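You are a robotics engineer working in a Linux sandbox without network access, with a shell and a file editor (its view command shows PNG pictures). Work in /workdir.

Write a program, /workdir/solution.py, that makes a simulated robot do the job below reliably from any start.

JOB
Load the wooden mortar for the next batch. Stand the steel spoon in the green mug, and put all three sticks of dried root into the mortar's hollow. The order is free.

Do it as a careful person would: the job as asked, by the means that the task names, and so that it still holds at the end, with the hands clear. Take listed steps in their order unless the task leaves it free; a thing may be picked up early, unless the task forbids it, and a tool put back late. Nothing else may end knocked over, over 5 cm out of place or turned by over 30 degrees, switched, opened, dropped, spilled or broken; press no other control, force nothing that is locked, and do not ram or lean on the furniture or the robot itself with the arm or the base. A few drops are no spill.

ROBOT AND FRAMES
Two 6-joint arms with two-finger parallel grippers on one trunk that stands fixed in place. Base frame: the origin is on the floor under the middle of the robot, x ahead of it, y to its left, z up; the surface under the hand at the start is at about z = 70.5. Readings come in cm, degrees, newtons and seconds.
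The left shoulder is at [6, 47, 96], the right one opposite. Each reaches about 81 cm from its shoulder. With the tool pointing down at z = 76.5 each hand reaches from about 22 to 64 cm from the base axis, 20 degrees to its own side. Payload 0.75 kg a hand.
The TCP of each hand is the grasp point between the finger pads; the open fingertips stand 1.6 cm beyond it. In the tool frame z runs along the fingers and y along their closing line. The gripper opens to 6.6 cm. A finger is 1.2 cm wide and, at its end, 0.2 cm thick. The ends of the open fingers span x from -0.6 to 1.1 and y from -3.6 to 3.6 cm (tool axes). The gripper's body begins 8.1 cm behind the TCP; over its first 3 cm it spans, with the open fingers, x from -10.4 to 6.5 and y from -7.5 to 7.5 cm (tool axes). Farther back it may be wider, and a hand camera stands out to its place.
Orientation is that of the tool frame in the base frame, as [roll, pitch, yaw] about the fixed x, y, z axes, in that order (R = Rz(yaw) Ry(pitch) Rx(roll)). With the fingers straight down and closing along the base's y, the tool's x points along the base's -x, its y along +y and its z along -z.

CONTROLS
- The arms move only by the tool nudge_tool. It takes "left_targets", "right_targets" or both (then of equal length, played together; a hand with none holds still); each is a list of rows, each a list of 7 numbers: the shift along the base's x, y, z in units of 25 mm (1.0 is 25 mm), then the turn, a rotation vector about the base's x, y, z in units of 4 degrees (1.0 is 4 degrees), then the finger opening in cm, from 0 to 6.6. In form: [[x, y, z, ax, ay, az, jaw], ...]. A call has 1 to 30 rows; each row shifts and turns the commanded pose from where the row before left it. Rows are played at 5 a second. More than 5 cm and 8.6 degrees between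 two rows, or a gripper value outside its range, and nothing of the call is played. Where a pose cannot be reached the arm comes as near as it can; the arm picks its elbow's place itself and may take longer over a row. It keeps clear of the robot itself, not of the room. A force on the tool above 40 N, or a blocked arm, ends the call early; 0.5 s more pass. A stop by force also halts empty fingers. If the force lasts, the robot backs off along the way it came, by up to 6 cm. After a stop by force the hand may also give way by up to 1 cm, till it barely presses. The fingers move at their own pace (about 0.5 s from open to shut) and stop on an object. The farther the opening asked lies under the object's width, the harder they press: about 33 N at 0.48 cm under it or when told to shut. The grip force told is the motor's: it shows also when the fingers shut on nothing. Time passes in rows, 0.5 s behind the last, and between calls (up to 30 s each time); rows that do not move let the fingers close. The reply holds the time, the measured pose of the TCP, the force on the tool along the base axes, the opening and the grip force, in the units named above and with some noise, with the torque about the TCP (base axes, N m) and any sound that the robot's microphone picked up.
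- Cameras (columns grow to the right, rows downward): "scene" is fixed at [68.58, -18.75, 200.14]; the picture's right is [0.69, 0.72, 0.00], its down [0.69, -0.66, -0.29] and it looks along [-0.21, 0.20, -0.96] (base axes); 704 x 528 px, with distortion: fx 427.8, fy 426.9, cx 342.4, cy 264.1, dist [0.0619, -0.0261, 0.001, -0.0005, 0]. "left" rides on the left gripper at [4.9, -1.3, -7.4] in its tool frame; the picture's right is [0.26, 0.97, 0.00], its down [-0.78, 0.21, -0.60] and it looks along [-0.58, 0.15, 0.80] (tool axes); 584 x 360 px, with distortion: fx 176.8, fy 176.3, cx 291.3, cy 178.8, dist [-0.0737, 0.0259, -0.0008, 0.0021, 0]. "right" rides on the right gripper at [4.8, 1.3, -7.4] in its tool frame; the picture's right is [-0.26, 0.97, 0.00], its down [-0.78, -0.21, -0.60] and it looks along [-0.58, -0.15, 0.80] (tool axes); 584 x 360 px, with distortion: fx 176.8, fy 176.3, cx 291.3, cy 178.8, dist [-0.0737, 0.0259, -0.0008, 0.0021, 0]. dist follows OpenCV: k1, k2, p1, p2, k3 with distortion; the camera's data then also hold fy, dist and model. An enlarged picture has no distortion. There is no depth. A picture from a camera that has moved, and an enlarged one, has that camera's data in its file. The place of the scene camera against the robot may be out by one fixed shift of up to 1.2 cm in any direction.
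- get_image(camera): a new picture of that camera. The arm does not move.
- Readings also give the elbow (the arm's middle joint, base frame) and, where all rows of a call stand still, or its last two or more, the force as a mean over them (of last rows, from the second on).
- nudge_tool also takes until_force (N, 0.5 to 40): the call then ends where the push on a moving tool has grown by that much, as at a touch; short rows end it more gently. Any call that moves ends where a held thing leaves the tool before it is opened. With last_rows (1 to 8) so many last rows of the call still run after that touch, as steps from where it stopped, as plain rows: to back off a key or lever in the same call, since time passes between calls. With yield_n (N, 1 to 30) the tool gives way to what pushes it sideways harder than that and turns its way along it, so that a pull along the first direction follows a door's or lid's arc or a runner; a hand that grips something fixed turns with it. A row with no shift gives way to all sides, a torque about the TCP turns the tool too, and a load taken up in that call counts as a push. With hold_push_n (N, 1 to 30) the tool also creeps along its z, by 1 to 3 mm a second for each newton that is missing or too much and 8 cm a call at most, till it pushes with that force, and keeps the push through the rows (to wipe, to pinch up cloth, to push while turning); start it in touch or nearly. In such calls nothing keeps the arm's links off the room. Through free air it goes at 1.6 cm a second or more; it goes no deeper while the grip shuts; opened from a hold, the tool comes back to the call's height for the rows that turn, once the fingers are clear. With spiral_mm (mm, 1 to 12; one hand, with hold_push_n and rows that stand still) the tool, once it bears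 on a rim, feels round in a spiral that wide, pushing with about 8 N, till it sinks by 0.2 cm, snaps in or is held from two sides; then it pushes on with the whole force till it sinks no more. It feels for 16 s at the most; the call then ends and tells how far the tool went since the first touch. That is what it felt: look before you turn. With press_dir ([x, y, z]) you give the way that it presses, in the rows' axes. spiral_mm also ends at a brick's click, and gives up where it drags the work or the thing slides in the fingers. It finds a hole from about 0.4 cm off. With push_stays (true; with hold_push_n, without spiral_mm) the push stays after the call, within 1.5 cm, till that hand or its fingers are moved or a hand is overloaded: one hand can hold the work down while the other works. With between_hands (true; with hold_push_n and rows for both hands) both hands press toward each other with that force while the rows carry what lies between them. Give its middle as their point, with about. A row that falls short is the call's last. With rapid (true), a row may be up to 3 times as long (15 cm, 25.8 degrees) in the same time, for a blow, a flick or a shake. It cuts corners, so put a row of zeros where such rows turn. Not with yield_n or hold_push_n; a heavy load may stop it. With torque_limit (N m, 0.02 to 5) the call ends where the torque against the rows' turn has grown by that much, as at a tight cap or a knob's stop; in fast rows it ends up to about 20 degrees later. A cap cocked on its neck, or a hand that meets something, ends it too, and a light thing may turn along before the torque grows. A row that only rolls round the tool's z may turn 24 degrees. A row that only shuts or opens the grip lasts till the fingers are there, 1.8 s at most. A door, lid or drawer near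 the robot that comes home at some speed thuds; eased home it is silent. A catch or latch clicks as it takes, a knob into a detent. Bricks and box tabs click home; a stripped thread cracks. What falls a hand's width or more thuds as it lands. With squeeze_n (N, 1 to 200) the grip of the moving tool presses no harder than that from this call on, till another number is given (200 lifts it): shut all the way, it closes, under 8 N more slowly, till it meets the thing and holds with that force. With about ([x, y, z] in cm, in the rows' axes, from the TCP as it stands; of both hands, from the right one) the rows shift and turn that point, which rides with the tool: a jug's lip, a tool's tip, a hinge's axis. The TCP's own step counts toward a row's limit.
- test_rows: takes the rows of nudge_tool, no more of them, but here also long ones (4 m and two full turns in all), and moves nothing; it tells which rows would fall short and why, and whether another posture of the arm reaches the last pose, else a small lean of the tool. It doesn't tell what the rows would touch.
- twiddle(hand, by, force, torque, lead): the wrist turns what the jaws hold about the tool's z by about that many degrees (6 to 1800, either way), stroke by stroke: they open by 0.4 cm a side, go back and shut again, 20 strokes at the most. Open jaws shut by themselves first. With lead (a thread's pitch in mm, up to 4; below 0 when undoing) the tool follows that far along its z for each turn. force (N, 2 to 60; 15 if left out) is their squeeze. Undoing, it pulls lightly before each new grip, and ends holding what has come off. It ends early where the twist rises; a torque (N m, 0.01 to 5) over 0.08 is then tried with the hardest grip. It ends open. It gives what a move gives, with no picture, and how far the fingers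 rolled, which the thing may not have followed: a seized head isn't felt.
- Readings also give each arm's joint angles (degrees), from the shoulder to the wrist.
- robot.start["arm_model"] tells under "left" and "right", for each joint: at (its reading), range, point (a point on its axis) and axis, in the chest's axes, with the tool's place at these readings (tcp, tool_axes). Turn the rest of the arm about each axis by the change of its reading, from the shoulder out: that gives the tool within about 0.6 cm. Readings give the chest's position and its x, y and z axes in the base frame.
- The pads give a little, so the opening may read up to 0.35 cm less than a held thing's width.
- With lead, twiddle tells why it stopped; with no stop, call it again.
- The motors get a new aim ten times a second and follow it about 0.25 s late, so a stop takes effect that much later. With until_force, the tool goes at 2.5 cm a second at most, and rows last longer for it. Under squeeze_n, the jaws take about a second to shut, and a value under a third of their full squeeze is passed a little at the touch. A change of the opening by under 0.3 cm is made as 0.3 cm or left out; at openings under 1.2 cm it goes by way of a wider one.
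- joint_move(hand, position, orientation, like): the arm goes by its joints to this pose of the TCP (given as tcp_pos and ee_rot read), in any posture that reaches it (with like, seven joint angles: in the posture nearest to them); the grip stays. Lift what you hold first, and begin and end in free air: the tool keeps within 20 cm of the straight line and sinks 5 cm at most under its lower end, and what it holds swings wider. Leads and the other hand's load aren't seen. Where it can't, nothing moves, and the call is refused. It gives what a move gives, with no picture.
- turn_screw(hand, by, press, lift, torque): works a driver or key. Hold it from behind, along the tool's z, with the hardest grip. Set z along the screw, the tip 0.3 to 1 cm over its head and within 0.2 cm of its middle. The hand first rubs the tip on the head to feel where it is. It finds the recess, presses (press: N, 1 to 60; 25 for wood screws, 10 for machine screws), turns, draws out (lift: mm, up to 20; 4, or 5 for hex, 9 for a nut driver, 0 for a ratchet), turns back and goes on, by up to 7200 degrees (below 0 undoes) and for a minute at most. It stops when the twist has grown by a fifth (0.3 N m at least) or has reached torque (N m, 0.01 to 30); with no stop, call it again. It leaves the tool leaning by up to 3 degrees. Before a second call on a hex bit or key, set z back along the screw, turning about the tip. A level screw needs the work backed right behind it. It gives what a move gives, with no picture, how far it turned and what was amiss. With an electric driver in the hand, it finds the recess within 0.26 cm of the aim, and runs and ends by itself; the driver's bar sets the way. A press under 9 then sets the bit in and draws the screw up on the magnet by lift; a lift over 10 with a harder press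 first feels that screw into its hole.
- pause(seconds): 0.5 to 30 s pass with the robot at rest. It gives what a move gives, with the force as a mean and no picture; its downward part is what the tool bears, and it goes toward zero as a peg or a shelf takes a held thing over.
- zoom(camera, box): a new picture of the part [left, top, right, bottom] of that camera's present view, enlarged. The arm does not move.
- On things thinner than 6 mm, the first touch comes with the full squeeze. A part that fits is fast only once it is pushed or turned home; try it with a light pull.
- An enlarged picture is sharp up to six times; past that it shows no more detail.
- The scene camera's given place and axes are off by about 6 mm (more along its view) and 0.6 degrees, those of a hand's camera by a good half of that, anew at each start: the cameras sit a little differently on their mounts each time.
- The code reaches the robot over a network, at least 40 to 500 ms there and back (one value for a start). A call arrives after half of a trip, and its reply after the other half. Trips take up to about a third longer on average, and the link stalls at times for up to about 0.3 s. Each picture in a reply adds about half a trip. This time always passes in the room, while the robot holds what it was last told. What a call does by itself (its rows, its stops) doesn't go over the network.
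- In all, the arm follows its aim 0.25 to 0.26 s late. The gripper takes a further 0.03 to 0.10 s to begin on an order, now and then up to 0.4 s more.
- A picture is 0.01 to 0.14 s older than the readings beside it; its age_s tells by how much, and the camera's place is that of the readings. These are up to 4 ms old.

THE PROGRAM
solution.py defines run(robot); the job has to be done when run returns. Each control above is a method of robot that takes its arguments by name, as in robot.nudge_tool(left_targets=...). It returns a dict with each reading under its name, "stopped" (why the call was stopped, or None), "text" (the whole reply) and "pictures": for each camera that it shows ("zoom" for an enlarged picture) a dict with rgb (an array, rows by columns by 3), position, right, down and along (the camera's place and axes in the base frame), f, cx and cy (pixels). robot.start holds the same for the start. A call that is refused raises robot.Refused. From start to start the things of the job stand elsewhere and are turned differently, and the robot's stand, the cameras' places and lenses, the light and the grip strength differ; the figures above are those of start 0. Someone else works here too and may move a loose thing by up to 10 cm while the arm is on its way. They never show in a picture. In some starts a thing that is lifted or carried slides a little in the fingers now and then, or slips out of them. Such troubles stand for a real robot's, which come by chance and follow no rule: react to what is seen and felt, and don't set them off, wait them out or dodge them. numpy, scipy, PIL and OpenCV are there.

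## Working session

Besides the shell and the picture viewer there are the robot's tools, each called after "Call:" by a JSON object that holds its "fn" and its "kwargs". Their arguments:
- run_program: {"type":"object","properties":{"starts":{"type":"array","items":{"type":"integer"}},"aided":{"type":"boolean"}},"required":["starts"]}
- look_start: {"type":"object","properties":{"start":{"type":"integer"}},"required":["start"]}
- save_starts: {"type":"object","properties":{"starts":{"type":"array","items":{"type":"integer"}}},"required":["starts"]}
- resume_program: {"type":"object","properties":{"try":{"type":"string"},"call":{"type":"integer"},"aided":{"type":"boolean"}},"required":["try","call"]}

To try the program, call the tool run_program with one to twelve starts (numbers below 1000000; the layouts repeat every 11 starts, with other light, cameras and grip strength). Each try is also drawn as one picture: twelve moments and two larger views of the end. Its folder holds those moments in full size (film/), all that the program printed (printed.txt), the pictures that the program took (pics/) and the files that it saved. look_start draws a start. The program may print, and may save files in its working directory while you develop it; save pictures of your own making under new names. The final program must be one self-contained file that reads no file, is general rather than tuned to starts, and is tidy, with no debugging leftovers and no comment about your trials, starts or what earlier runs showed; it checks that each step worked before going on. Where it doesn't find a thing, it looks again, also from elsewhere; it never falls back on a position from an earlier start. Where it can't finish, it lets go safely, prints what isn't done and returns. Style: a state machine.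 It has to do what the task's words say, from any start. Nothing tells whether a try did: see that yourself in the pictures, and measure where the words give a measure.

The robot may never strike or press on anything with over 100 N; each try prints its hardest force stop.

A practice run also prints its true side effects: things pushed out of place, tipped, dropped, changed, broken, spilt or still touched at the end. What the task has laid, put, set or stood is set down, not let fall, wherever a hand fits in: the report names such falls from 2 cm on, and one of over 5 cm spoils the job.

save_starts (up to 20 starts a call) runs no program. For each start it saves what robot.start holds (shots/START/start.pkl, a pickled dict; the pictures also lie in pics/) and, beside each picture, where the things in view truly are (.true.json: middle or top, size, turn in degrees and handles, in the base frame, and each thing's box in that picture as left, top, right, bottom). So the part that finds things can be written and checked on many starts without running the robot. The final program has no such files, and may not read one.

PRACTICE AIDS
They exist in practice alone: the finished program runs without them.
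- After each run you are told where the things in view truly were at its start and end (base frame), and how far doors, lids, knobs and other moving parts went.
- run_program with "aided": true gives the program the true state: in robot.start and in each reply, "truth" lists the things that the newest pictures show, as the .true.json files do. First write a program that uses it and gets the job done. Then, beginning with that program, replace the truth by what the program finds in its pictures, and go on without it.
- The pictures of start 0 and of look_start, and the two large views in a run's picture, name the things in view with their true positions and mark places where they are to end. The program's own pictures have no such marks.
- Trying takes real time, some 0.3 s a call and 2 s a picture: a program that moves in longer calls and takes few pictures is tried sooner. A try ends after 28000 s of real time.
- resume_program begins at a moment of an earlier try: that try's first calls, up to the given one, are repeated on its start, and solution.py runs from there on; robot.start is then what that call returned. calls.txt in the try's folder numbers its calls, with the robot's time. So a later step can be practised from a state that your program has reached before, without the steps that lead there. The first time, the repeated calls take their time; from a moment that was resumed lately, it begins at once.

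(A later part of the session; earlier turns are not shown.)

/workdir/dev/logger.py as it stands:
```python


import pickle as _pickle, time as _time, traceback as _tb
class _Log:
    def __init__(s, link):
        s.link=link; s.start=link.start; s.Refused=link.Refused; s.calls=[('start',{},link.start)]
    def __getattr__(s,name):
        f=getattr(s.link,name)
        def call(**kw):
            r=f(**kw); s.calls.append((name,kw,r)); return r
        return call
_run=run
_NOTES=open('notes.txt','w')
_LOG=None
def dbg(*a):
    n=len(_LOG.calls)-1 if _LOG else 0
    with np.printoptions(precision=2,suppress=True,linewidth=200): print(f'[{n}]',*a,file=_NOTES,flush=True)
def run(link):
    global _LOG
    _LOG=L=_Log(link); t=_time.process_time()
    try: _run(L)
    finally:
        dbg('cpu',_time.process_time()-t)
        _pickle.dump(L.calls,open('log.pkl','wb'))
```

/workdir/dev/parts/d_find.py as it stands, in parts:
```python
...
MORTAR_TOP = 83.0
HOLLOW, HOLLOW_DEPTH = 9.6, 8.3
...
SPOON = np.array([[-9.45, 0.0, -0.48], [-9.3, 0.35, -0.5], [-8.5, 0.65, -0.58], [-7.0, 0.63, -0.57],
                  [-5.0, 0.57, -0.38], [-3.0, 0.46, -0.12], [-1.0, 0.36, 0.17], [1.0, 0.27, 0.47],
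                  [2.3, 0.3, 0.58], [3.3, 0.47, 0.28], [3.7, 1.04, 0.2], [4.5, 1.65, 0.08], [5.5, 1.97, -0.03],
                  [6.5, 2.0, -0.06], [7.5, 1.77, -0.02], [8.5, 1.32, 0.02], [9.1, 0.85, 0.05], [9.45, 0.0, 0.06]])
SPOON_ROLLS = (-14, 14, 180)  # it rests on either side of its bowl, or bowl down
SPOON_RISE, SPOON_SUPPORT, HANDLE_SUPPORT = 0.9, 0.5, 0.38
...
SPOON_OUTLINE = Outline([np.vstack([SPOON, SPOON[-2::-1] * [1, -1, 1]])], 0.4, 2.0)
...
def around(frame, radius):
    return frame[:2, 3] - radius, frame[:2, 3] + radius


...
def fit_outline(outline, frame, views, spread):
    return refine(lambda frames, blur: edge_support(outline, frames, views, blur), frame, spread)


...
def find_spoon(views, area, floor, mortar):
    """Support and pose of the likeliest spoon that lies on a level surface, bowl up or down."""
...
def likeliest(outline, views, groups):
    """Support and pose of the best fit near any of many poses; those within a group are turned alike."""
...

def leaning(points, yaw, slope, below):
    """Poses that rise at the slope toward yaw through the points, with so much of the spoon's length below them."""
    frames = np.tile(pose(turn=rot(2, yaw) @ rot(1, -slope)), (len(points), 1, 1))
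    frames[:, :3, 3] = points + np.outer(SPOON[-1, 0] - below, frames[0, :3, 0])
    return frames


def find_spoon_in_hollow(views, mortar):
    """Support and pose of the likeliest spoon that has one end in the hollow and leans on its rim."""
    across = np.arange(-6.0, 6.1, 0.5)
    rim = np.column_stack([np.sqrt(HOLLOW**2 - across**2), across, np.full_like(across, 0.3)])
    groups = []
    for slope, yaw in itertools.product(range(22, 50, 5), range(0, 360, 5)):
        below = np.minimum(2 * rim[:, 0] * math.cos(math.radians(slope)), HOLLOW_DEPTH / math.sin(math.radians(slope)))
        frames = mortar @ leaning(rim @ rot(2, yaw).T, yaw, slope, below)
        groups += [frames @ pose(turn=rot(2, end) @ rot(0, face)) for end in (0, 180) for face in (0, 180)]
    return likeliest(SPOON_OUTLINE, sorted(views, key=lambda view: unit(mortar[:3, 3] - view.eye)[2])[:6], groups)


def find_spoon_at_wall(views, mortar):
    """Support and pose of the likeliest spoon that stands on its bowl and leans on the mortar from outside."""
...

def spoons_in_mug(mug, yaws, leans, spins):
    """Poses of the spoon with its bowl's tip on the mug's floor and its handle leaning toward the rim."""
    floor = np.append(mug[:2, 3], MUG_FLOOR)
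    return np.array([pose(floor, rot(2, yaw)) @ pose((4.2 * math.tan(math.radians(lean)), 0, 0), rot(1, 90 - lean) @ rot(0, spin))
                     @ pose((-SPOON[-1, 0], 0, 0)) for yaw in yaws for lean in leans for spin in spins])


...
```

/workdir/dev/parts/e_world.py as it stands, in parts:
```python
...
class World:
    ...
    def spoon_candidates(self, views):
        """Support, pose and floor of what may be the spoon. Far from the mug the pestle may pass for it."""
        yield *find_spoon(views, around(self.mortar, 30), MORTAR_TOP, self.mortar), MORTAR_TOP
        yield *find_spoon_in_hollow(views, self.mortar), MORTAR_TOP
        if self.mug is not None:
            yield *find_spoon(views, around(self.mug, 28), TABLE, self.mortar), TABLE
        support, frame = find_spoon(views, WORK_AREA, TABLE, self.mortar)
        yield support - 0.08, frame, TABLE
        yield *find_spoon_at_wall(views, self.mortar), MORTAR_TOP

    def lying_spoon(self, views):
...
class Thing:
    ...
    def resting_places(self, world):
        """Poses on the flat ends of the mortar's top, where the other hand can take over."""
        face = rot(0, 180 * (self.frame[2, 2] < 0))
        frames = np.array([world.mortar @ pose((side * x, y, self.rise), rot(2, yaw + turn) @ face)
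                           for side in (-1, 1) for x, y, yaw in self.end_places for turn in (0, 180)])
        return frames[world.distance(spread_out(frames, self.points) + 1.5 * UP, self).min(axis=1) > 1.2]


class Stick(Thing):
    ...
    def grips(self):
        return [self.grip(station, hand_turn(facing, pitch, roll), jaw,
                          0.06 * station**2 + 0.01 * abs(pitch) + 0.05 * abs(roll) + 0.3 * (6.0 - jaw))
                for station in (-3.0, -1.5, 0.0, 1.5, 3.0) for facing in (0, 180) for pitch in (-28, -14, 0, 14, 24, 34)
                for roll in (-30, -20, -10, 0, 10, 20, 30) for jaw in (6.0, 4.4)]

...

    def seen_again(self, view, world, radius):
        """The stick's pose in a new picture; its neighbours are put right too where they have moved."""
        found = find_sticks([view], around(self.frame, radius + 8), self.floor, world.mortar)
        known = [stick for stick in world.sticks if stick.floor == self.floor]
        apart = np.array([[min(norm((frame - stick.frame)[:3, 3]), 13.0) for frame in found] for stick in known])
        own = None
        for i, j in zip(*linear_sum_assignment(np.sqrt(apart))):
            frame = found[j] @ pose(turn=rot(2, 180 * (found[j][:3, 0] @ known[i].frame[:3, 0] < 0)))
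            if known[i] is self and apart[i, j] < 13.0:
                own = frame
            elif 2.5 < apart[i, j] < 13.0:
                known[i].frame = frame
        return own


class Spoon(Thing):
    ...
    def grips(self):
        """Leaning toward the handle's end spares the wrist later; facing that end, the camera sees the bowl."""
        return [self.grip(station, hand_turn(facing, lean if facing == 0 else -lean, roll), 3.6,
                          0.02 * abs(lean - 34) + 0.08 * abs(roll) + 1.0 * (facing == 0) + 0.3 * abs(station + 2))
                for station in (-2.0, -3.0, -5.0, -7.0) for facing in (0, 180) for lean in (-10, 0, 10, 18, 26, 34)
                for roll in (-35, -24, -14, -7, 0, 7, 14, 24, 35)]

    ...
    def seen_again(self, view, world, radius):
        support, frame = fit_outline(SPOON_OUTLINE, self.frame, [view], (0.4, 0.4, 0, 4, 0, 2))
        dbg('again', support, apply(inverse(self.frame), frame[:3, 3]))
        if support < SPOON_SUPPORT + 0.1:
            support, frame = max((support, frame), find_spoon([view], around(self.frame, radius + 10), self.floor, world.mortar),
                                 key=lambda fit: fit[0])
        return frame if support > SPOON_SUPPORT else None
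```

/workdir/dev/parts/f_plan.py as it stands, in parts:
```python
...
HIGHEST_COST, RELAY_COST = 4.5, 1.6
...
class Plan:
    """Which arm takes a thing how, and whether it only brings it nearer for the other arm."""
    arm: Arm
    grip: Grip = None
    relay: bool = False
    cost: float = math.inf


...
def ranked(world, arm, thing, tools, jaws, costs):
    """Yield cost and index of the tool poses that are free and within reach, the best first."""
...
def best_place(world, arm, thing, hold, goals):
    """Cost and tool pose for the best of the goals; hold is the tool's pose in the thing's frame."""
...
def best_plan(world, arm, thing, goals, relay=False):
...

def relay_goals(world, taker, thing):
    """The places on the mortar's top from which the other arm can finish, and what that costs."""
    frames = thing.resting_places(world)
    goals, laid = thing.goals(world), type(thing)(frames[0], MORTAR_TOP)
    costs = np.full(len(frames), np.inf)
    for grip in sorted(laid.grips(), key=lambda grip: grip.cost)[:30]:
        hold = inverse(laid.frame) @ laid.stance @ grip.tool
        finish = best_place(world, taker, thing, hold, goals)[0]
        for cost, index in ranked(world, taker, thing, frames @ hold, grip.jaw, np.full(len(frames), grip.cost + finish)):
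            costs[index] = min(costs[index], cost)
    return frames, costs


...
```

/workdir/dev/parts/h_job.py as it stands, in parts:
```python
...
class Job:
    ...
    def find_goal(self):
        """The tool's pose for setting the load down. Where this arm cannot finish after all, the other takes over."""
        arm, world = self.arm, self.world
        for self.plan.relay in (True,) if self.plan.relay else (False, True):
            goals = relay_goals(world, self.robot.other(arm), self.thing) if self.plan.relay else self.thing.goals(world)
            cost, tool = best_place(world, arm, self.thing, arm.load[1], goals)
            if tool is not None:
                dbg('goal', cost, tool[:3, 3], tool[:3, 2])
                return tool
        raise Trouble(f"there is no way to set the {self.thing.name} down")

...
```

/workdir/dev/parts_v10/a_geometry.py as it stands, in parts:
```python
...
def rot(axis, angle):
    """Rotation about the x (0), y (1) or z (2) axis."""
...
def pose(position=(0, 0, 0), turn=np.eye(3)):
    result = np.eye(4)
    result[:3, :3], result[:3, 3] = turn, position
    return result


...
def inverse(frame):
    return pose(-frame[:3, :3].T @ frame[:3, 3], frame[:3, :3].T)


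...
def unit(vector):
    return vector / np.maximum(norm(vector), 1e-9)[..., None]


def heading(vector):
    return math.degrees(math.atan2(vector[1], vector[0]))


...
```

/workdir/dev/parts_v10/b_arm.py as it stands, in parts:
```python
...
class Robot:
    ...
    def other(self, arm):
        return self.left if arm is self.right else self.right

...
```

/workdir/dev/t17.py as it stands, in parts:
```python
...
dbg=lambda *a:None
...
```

```bash
cd /workdir; python3 - <<'E'
p='dev/parts/d_find.py'; s=open(p).read()
old=s[s.index("def leaning("):s.index("def spoons_in_mug(")]
new='''def find_spoon_in_hollow(views, mortar):
    """Support and pose of the likeliest spoon that has one end in the hollow and leans on its rim."""
    rims = [(math.sqrt(HOLLOW**2 - y**2), y, 0.3) for y in np.arange(-6.0, 6.1, 0.5)]
    groups, turns = [], [pose(turn=rot(2, end) @ rot(0, face)) for end in (0, 180) for face in (0, 180)]
    for slope in range(22, 50, 5):
        sine, cosine = math.sin(math.radians(slope)), math.cos(math.radians(slope))
        inside = [min(2 * rim[0] * cosine, HOLLOW_DEPTH / sine) for rim in rims]
        frames = np.array([pose(rim, rot(1, -slope)) @ pose((SPOON[-1, 0] - length, 0, 0)) for rim, length in zip(rims, inside)])
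        groups += [mortar @ pose(turn=rot(2, yaw)) @ frames @ turn for yaw in range(0, 360, 5) for turn in turns]
    return likeliest(SPOON_OUTLINE, sorted(views, key=lambda view: unit(mortar[:3, 3] - view.eye)[2])[:6], groups)


'''
s=s.replace(old,new); open(p,'w').write(s)
p='dev/parts/e_world.py'; s=open(p).read()
s=s.replace("        yield *find_spoon_at_wall(views, self.mortar), MORTAR_TOP\n","")
old=s[s.index("    def seen_again(self, view, world, radius):\n        support, frame = fit_outline(SPOON_OUTLINE"):]
new='''    def seen_again(self, view, world, radius):
        """The spoon's pose in a new picture, which shows better than a survey which way up it lies."""
        flat = pose(np.append(self.frame[:2, 3], self.floor + SPOON_RISE), rot(2, heading(self.frame[:, 0])))
        guesses = [self.frame] + [flat @ pose(turn=rot(0, roll)) for roll in SPOON_ROLLS if abs(self.frame[2, 0]) < 0.12]
        fits = [fit_outline(SPOON_OUTLINE, guess, [view], (0.4, 0.4, 0, 4, 0, 2)) for guess in guesses]
        dbg('again', np.array([fit[0] for fit in fits]))
        if max(support for support, _ in fits) < SPOON_SUPPORT + 0.1:
            fits.append(find_spoon([view], around(self.frame, radius + 10), self.floor, world.mortar))
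        support, frame = max(fits, key=lambda fit: fit[0])
        return frame if support > SPOON_SUPPORT else None
'''
s=s.replace(old,new)
s=s.replace("""                for station in (-2.0, -3.0, -5.0, -7.0) for facing in (0, 180) for lean in (-10, 0, 10, 18, 26, 34)
""","""                for station in (1.0, -2.0, -3.0, -5.0, -7.0) for facing in (0, 180) for lean in (-34, -22, -10, 0, 10, 18, 26, 34)
""")
open(p,'w').write(s)
p='dev/parts/f_plan.py'; s=open(p).read()
old=s[s.index("def relay_goals("):]
new='''def relay_goals(world, robot, thing):
    """The places on the mortar's top from which an arm can finish with a new grip, and what that costs."""
    frames = thing.resting_places(world)
    goals, laid = thing.goals(world), type(thing)(frames[0], MORTAR_TOP)
    costs = np.full(len(frames), np.inf)
    for taker, grip in itertools.product(robot.arms, sorted(laid.grips(), key=lambda grip: grip.cost)[:30]):
        hold = inverse(laid.frame) @ laid.stance @ grip.tool
        finish = best_place(world, taker, thing, hold, goals)[0]
        for cost, index in ranked(world, taker, thing, frames @ hold, grip.jaw, np.full(len(frames), grip.cost + finish)):
            costs[index] = min(costs[index], cost)
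    return frames, costs


def make_plan(world, robot, thing):
    """The best way to bring a thing to its goal, in one go if that is not too tight; None if there is none."""
    goals = thing.goals(world)
    plan = min((best_plan(world, arm, thing, goals) for arm in robot.arms), key=lambda plan: plan.cost)
    if plan.cost > 2 * RELAY_COST:
        goals = relay_goals(world, robot, thing)
        relay = min((best_plan(world, arm, thing, goals, relay=True) for arm in robot.arms), key=lambda plan: plan.cost)
        plan = relay if relay.cost + RELAY_COST < plan.cost else plan
    return plan if plan.grip else None
'''
s=s.replace(old,new).replace("and whether it only brings it nearer for the other arm.","and whether it only lays it ready for a second grip.")
open(p,'w').write(s)
p='dev/parts/h_job.py'; s=open(p).read()
s=s.replace("relay_goals(world, self.robot.other(arm), self.thing)","relay_goals(world, self.robot, self.thing)").replace("Where this arm cannot finish after all, the other takes over.","Where this grip cannot finish after all, a second one has to.")
open(p,'w').write(s)
E
grep -n "other hand can take over" dev/parts/*.py; export OMP_NUM_THREADS=1 OPENBLAS_NUM_THREADS=1; time python3 dev/t17.py spoon 10 10; time python3 dev/t17.py stick 5 5
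```

```text
dev/parts/e_world.py:204:        """Poses on the flat ends of the mortar's top, where the other hand can take over."""
110 ok 0.91 relay 0.11 time [0.22 1.   1.85]
wall 0 1 6 / 11
wall 1 2 14 / 14
wall 2 3 5 / 7
wall 3 5 11 / 14
wall 5 99 64 / 64
wall 4.2 mug 1.3 ang 6 45 [ 47. -30.  71.]
wall 0.4 mug 15.8 ang 78 46 [61. -9. 71.]
wall 1.0 mug 2.9 ang 7 47 [ 41. -23.  71.]
wall 0.4 mug 3.5 ang 5 47 [ 42. -22.  71.]
wall 4.6 mug 1.4 ang 83 49 [ 41. -48.  71.]
wall 0.4 mug 5.9 ang 10 49 [ 40. -36.  71.]
wall 2.4 mug 1.5 ang 87 50 [ 40. -33.  71.]
wall 0.7 mug 3.4 ang 85 50 [ 45. -31.  71.]
wall 2.3 mug 4.2 ang 4 52 [ 41. -28.  71.]
wall 4.0 mug 0.6 ang 17 52 [ 48. -32.  71.]
55 ok 0.98 relay 0.51 time [1.67 2.27 2.78]
wall 0 1 6 / 7
wall 1 2 13 / 13
wall 2 3 15 / 15
wall 3 5 20 / 20
wall 5 99 0 / 0
wall 0.5 mug 45.9 ang 86 45 [51. 10. 72.]
real	0m41.816s
user	1m14.781s
sys	0m2.007s

real	0m58.093s
user	1m47.841s
sys	0m1.802s
```

```bash
cd /workdir && cat build.sh && ls dev/parts && wc -l dev/parts/* && ls runs | tail -5
```

```text
#!/bin/bash
cd /workdir; cat dev/parts/*.py dev/logger.py > solution.py; python3 -m py_compile solution.py && wc -l solution.py
a_geometry.py
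b_arm.py
c_view.py
d_find.py
e_world.py
f_plan.py
g_move.py
h_job.py
   93 dev/parts/a_geometry.py
  158 dev/parts/b_arm.py
  188 dev/parts/c_view.py
  367 dev/parts/d_find.py
  293 dev/parts/e_world.py
   92 dev/parts/f_plan.py
  135 dev/parts/g_move.py
  266 dev/parts/h_job.py
 1592 total
019_start50
019_start51
019_start52
019_start53
019_start54
```

```bash
cd /workdir && ./build.sh && cat dev/parts/a_geometry.py dev/parts/b_arm.py dev/parts/c_view.py
```

```text
1616 solution.py
"""Stand the spoon in the mug and lay the three sticks of root into the mortar's hollow.

Lengths are in cm, angles in degrees, poses are 4 x 4 matrices in the robot's base frame.
"""
import copy
import functools
import heapq
import itertools
import math
from dataclasses import dataclass

import cv2
import numpy as np
from scipy import ndimage
from scipy.optimize import linear_sum_assignment
from scipy.spatial.transform import Rotation

TABLE = 70.5
OPEN = 6.6
UP = np.array([0.0, 0.0, 1.0])
DOWN = np.diag([-1.0, 1.0, -1.0])


class Trouble(Exception):
    """A step did not work; the state machine decides how to go on."""


# ---------------------------------------------------------------------------------- geometry

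def rot(axis, angle):
    """Rotation about the x (0), y (1) or z (2) axis."""
    c, s = math.cos(math.radians(angle)), math.sin(math.radians(angle))
    i, j = (axis + 1) % 3, (axis + 2) % 3
    turn = np.eye(3)
    turn[i, i], turn[i, j], turn[j, i], turn[j, j] = c, -s, s, c
    return turn


def turn_of(vector):
    return Rotation.from_rotvec(vector, degrees=True).as_matrix()


def vector_of(turn):
    return Rotation.from_matrix(turn).as_rotvec(degrees=True)


def pose(position=(0, 0, 0), turn=np.eye(3)):
    result = np.eye(4)
    result[:3, :3], result[:3, 3] = turn, position
    return result


def apply(frame, points):
    return np.asarray(points) @ frame[:3, :3].T + frame[:3, 3]


def spread_out(frames, points):
    """The points as placed by each of many poses."""
    return points @ frames[:, :3, :3].transpose(0, 2, 1) + frames[:, None, :3, 3]


def inverse(frame):
    return pose(-frame[:3, :3].T @ frame[:3, 3], frame[:3, :3].T)


def shifted(frame, by):
    return pose(frame[:3, 3] + by, frame[:3, :3])


def difference(start, end):
    """Shift and rotation vector, in the base axes, that lead from one pose to another."""
    return end[:3, 3] - start[:3, 3], vector_of(end[:3, :3] @ start[:3, :3].T)


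def moved(frame, shift, turn):
    return pose(frame[:3, 3] + shift, turn_of(turn) @ frame[:3, :3])


def norm(vector):
    return np.sqrt(np.einsum("...i,...i", vector, vector))


def unit(vector):
    return vector / np.maximum(norm(vector), 1e-9)[..., None]


def heading(vector):
    return math.degrees(math.atan2(vector[1], vector[0]))


def hand_turn(yaw, pitch=0.0, roll=0.0):
    """Fingers down and facing yaw, then swung forward by pitch and to the left by roll."""
    return rot(2, yaw) @ rot(0, roll) @ rot(1, -pitch) @ DOWN


# -------------------------------------------------------------------------------------- arms

LAST_LINK_TO_TOOL = np.array([[0.0, 0.0, 1.0], [0.0, 1.0, 0.0], [-1.0, 0.0, 0.0]])
ELBOW_KINK = 11.22
LEAST_WRIST_BEND = 14.0
FRICTION = np.array([0.12, 0.9, 0.35, 0.1, 0.15, 0.1])  # how far each joint trails its command


class Arm:
    """Kinematics and state of one arm. Its true joint angles are the readings plus offset."""

    def __init__(self, name, start):
        model = start["arm_model"][name]
        points = np.array(model["point"])
        self.name = name
        self.sign = 1.0 if name == "right" else -1.0
        self.shoulder = points[1] + np.round(start["chest position"], 1)
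        self.upper, self.fore = norm(points[3] - points[1]), norm(points[5] - points[3])
        self.hand = norm(np.array(model["tcp"]) - points[5])
        self.low, self.high = np.delete(np.array(model["range"]), 2, axis=0).T + [[7.0], [-7.0]]
        self.low[4] = LEAST_WRIST_BEND
        self.offset = np.zeros(6)
        self.mount = np.eye(4)
        self.white = np.ones(3, np.float32)
        self.slack = np.zeros(6)
        self.jaw = OPEN
        self.load = self.view = None
        self.update(start)
        self.aim = self.reading

    def update(self, reply):
        name = self.name
        self.reading = pose(reply[name + "_tcp_pos"],
                            Rotation.from_euler("xyz", reply[name + "_ee_rot"], degrees=True).as_matrix())
        self.angles = np.delete(np.array(reply[name + "_joint angles"], float), 2)
        self.width = reply[name + "_grip_width"]
        self.force = np.array(reply[name + "_ft_force"])

    def chain(self, q):
        """Elbow, wrist and tool pose at the joint angles q."""
        waist = rot(2, self.sign * q[0])
        elbow = self.shoulder + (waist @ rot(1, q[1] + ELBOW_KINK - 90))[:, 0] * self.upper
        forearm = waist @ rot(1, q[1] + q[2] - 90)
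        wrist = elbow + forearm[:, 0] * self.fore
        tool = forearm @ rot(0, self.sign * q[3]) @ rot(1, q[4]) @ rot(0, self.sign * q[5]) @ LAST_LINK_TO_TOOL
        return elbow, wrist, pose(wrist + tool[:, 2] * self.hand, tool)

    def forward(self, q):
        return self.chain(q)[2]

    def solve(self, tool, spare=0.6):
        """Joint angles for a tool pose with elbow up and wrist bent down, or None."""
        wrist = tool[:3, 3] - tool[:3, 2] * self.hand - self.shoulder
        reach, a, b = math.sqrt(wrist @ wrist), self.upper, self.fore
        if not 18.0 < reach < a + b - spare:
            return None
        waist = heading(wrist)
        rise = math.degrees(math.asin(wrist[2] / reach) + math.acos((a * a + reach**2 - b * b) / (2 * a * reach)))
        shoulder = 90 - ELBOW_KINK - rise
        elbow = 180 + ELBOW_KINK - math.degrees(math.acos((a * a + b * b - reach**2) / (2 * a * b)))
        rest = (rot(2, waist) @ rot(1, shoulder + elbow - 90)).T @ tool[:3, :3] @ LAST_LINK_TO_TOOL.T
        bend = math.degrees(math.acos(min(1.0, max(-1.0, rest[0, 0]))))
        q = np.array([self.sign * waist, shoulder, elbow, self.sign * heading((-rest[2, 0], rest[1, 0])),
                      bend, self.sign * heading((rest[0, 2], rest[0, 1]))])
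        return q if (q > self.low).all() and (q < self.high).all() and abs(q[3]) < 100 else None

    def correction(self, angles, offset):
        """What carries a pose as read at these joint readings to where it truly is."""
        return self.forward(angles + offset) @ inverse(self.forward(angles))

    @property
    def q(self):
        return self.angles + self.offset

    @property
    def tool(self):
        return self.correction(self.angles, self.offset) @ self.reading

    def aims(self, path):
        """Commanded poses that draw the arm along a path of true joint angles against its friction."""
        lead = difference(self.correction(self.angles, self.slack) @ self.reading, self.aim)
        result = []
        for before, q in zip([self.q, *path], path):
            self.slack = np.clip(self.slack + 6.0 * (q - before), -FRICTION, FRICTION)
            result.append(moved(self.forward(q - self.offset + self.slack), *lead))
        return result

    def line(self, q, goal, step):
        """Joint angles along a straight move of the tool from the posture q, or None."""
        start = self.forward(q)
        shift, turn = difference(start, goal)
        count = max(1, math.ceil(max(norm(shift) / step, norm(turn) / (2.5 * step))))
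        path = []
        for k in range(1, count + 1):
            path.append(self.solve(moved(start, shift * k / count, turn * k / count), spare=0.1))
            if path[-1] is None or np.abs(path[-1] - q).max() > 60:
                return None
            q = path[-1]
        return path

    def sweep(self, q, goal, step):
        """Joint angles along a move that is straight in the joints."""
        far = norm(self.forward(goal)[:3, 3] - self.forward(q)[:3, 3])
        count = max(1, math.ceil(max(far / step, np.abs(goal - q).max() / (2.0 * step))))
        return [q + (goal - q) * k / count for k in range(1, count + 1)]


class Robot:
    """The controls, with the arms' commanded and measured poses kept up to date."""

    def __init__(self, link):
        self.link = link
        self.left, self.right = Arm("left", link.start), Arm("right", link.start)
        self.arms = (self.left, self.right)

    def other(self, arm):
        return self.left if arm is self.right else self.right

    def note(self, reply):
        for arm in self.arms:
            arm.update(reply)
        return reply

    def play(self, aims, **options):
        """Lead each arm through its list of (commanded pose, opening); return why it stopped, if it did."""
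        rows = {}
        for arm, steps in aims.items():
            rows[arm] = []
            for aim, jaw in steps:
                shift, turn = difference(arm.aim, aim)
                parts = max(1, math.ceil(max(norm(shift) / 4.5, norm(turn) / 8.0)))
                rows[arm] += [[*map(float, shift / parts / 2.5), *map(float, turn / parts / 4.0), float(jaw)]] * parts
                arm.aim, arm.jaw = aim, jaw
        count = max(map(len, rows.values()))
        for arm in rows:
            rows[arm] += [[0.0] * 6 + [float(arm.jaw)]] * (count - len(rows[arm]))
        for first in range(0, count, 30):
            targets = {arm.name + "_targets": rows[arm][first:first + 30] for arm in rows}
            reply = self.note(self.link.nudge_tool(**targets, **options))
            if reply["stopped"]:
                for arm in rows:
                    arm.aim, arm.slack = arm.reading, np.zeros(6)
                return str(reply["stopped"])
        return None

    def follow(self, paths, jaw=None, **options):
        """Follow paths of true joint angles."""
        return self.play({arm: [(aim, arm.jaw if jaw is None else jaw) for aim in arm.aims(path)]
                          for arm, path in paths.items()}, **options)

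    def pause(self, seconds):
        self.note(self.link.pause(seconds=seconds))

    def picture(self, arm):
        arm.view = View(self.link.get_image(camera=arm.name)["pictures"][arm.name], arm)
        return arm.view


# ----------------------------------------------------------------------------------- cameras

# Cross sections of a finger in the tool's axes: z, lowest and highest x, inner and outer y beyond half the opening.
FINGER_SECTIONS = np.array([(1.6, -0.3, 1.0, 0.0, 0.25), (-3.6, -2.0, 2.0, 0.5, 2.1), (-5.2, -2.75, 2.75, 0.6, 2.55),
                            (-7.8, -2.0, 2.0, 0.6, 2.7)])
FINGER = np.array([[(x, y, z) for x in (low, high) for y in (inner, outer)] for z, low, high, inner, outer in FINGER_SECTIONS])
FINGERTIP_EDGE = np.array([(1.47, 1.58, -1.5), (0.92, 0.0, 1.6), (-0.11, 0.0, 1.6), (-1.2, 0.3, -1.5)])
FINGERTIP = np.array([0.4, 0.0, 1.0])


class View:
    """One picture of a hand camera, with the camera's pose corrected by the arm's calibration."""

    def __init__(self, picture, arm):
        self.rgb = np.ascontiguousarray(picture["rgb"], dtype=np.uint8)
        self.size = self.rgb.shape[1::-1]
        self.focal = np.array([picture["f"], picture.get("fy", picture["f"])], float)
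        self.centre = np.array([picture["cx"], picture["cy"]], float)
        self.distortion = np.array(picture.get("dist", np.zeros(5)), float)
        u, _, vt = np.linalg.svd(np.array([picture["right"], picture["down"], picture["along"]], float).T)
        self.reading = pose(picture["position"], u @ vt)
        self.arm, self.angles = arm, arm.angles
        self.tool, self.width, self.load = inverse(self.reading) @ arm.reading, arm.width, arm.load
        self.edge_maps = {}
        self.place()

    def placed(self, offset, mount):
        return self.arm.correction(self.angles, offset) @ self.reading @ mount

    def place(self):
        self.frame = self.placed(self.arm.offset, self.arm.mount)
        self.free = self.beside_hand(self.width, self.load)
        self.eye = self.frame[:3, 3]

    def pixels(self, local):
        """Pixel positions of points given in the camera's axes."""
        depth = np.maximum(local[..., 2], 1e-3)
        x, y = np.clip(local[..., 0] / depth, -6, 6), np.clip(local[..., 1] / depth, -6, 6)
        k1, k2, p1, p2, k3 = self.distortion
        r2 = np.minimum(x * x + y * y, 5.0)
        gain = 1 + r2 * (k1 + r2 * (k2 + r2 * k3))
        return np.stack([x * gain + 2 * p1 * x * y + p2 * (r2 + 2 * x * x),
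                         y * gain + 2 * p2 * x * y + p1 * (r2 + 2 * y * y)], -1) * self.focal + self.centre

    def project(self, points):
        local = (points - self.eye) @ self.frame[:3, :3]
        return np.where(local[..., 2:] > 1.0, self.pixels(local), -1000.0)

    def directions(self, pixels):
        """Lines of sight of pixels in the camera's axes, with a depth of 1."""
        matrix = np.array([[self.focal[0], 0, self.centre[0]], [0, self.focal[1], self.centre[1]], [0, 0, 1]])
        flat = cv2.undistortPointsIter(np.asarray(pixels, float).reshape(-1, 1, 2), matrix, self.distortion,
                                       None, None, (3, 40, 1e-6)).reshape(-1, 2)
        return np.column_stack([flat, np.ones(len(flat))])

    def edges(self, blur):
        if blur not in self.edge_maps:
            found = edges(self.rgb, self.free)
            self.edge_maps[blur] = cv2.GaussianBlur(np.dstack([found.real, found.imag]).astype(np.float32), (0, 0), blur)
        return self.edge_maps[blur]

    def unmasked(self):
        """A copy in which the fingers, and what is in front of them, count as well."""
        view = copy.copy(self)
        view.free, view.edge_maps = np.ones_like(self.free), {}
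        return view

    def beside_hand(self, width, load):
        """Mask of the pixels that the fingers and their load leave free."""
        parts = [(FINGER[k:k + 2].reshape(-1, 3) + [0, width / 2, 0]) * [1, side, 1]
                 for side in (-1, 1) for k in range(len(FINGER) - 1)]
        if load:
            parts.append(apply(inverse(load[1]), np.vstack([load[0].points * [1.1, 1.2, side] for side in (-1, 1)])))
        mask = np.ones(self.size[::-1], np.uint8)
        for corners in parts:
            grown = (corners[:, None] + 0.25 * np.vstack([np.eye(3), -np.eye(3)])).reshape(-1, 3)
            cv2.fillConvexPoly(mask, cv2.convexHull(self.pixels_of_hand(grown).astype(np.int32)), 0)
        return mask

    def pixels_of_hand(self, points):
        """Pixel positions of points given in the tool's axes."""
        return self.pixels(apply(inverse(self.arm.mount) @ self.tool, points))

    def colours(self):
        """The picture with its colour cast taken out. Glare that is yellow all the same gets back its lost warmth."""
        rgb = self.rgb * self.arm.white
        glare = np.interp(self.rgb[..., :2].min(-1), [175, 180, 245], [0.0, 0.88, 0.97])
        yellow = rgb[..., 2] < glare * rgb[..., 1]
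        rgb[yellow] = rgb[yellow][:, 1:2] * np.array([1.2, 1.05, 0.8], np.float32)
        return rgb


def keypoints(view):
    grey = cv2.createCLAHE(2.0, (6, 4)).apply(cv2.cvtColor(view.rgb, cv2.COLOR_RGB2GRAY))
    mask = cv2.erode(view.free, np.ones((9, 9), np.uint8))
    points, looks = cv2.SIFT_create(1200, contrastThreshold=0.012, enable_precise_upscale=True).detectAndCompute(grey, mask)
    if len(points) < 20:
        return None
    return view.directions([point.pt for point in points]), np.sqrt(looks / looks.sum(1, keepdims=True))


def matches(first, second):
    """Lines of sight in two pictures that show the same points."""
    similar = first[1] @ second[1].T
    best = np.argpartition(-similar, 1, axis=1)[:, :2]
    distance = np.sqrt(np.maximum(2 - 2 * np.take_along_axis(similar, best, 1), 0))
    good = distance[:, 0] < 0.75 * distance[:, 1]
    a, b = first[0][good], second[0][best[good, 0]]
    if len(a) < 15:
        return None
    _, inliers = cv2.findEssentialMat(a[:, :2].copy(), b[:, :2].copy(), np.eye(3), cv2.RANSAC, 0.999, 0.006)
    if inliers is None or inliers.sum() < 12:
        return None
    keep = np.flatnonzero(inliers)
    keep = keep[np.linspace(0, len(keep) - 1, min(len(keep), 120)).astype(int)]
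    return unit(a[keep]), unit(b[keep])


def fingertips(views):
    """Where the camera that took the pictures sees the middle between its fingertips, in its own axes."""
    view = views[0].unmasked()
    view.rgb = 100 + np.max([each.rgb for each in views], axis=0) / 8
    view.frame, view.eye = np.eye(4), np.zeros(3)
    outline = Outline([(FINGERTIP_EDGE + [0, view.width / 2, 0]) * [1, side, 1] for side in (-1, 1)], 0.25)
    fits = [fit_outline(outline, view.tool @ pose((x, y, 0)), [view], (0.2, 0.2, 0.3, 0, 0, 0))
            for x in (-0.5, 0.0, 0.5) for y in (-0.5, 0.0, 0.5)]
    return apply(max(fits, key=lambda fit: fit[0])[1], FINGERTIP)


def calibrate(arms, views):
    """Find the joints' offsets and the cameras' mounts under which the pictures agree.

    Lines of sight of the same point have to meet, those of the table have to meet at its height,
    and the fingertips have to be where they are seen.
    Returns the share of the matches that agree in the end.
    """
    found = [keypoints(view) for view in views]
    pairs = [(i, j, matches(found[i], found[j])) for i, j in itertools.combinations(range(len(views)), 2)
             if found[i] and found[j]]
    pairs = [pair for pair in pairs if pair[2]]
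    if len(pairs) < len(views):
        return 0.0
    first, second = (np.concatenate([[pair[k]] * len(pair[2][0]) for pair in pairs]) for k in (0, 1))
    sight = [np.vstack([pair[2][k] for pair in pairs]) for k in (0, 1)]
    own = {arm: [view for view in views if view.arm is arm] for arm in arms}
    tips = {arm: (fingertips(own[arm]), apply(own[arm][0].tool, FINGERTIP)) for arm in arms}
    spread = np.tile([1.5, 0.4, 0.4, 3.0, 2.0, 2.0, 0.35, 0.35, 0.35, 0.3, 0.3, 0.3], len(arms))

    def unpack(x):
        return {arm: (part[:6], pose(part[6:9], turn_of(part[9:])))
                for arm, part in zip(arms, (x * spread).reshape(-1, 12))}

    def meet(x):
        """Angle by which each two lines of sight miss, where they meet, and how sharp its height is."""
        guess = unpack(x)
        frames = np.array([view.placed(*guess[view.arm]) for view in views])
        a, b = (np.einsum("nij,nj->ni", frames[k, :3, :3], rays) for k, rays in zip((first, second), sight))
        base = frames[second, :3, 3] - frames[first, :3, 3]
        across_a, across_b = np.cross(base, a), np.cross(base, b)
        miss = (across_a * b).sum(1) / np.sqrt((across_a**2 + across_b**2).sum(1) + 1e-6)
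        normal = np.cross(a, b)
        sine = np.maximum(norm(normal), 1e-4)
        far = (across_b * normal).sum(1) / sine**2
        return miss, frames[first, :3, 3] + a * far[:, None], np.abs(far * a[:, 2]) / sine + 1.0

    def residuals(x, weight, on_table):
        miss, point, blur = meet(x)
        astray = [(apply(mount, tips[arm][0]) - tips[arm][1]) * [30, 30, 12] for arm, (_, mount) in unpack(x).items()]
        return np.concatenate([miss * weight, (point[:, 2] - TABLE) / blur * on_table, *astray, x])

    x = np.zeros(len(spread))
    for tolerance, band in ((0.03, 0), (0.012, 0), (0.006, 0), (0.003, 0), (0.003, 2.0), (0.002, 1.0),
                            (0.002, 0.5), (0.002, 0.3), (0.002, 0.3), (0.002, 0.3)):
        miss, point, blur = meet(x)
        weight = 120.0 / (1 + (miss / tolerance)**2)
        height = point[:, 2] - TABLE
        near = (blur < 200) & (np.abs(height) < 3) & (point[:, 0] > 25) & (point[:, 0] < 90) & (np.abs(point[:, 1]) < 60)
        on_table = weight * near / (1 + (height / band)**2) if band else 0.0
        now = residuals(x, weight, on_table)
        slopes = np.column_stack([(residuals(x + 1e-3 * step, weight, on_table) - now) / 1e-3 for step in np.eye(len(x))])
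        x = x - np.linalg.solve(slopes.T @ slopes, slopes.T @ now)
    for arm, (offset, mount) in unpack(x).items():
        arm.offset, arm.mount = offset, mount
    for view in views:
        view.place()
    return float(np.mean(np.abs(meet(x)[0]) < 0.004))
```

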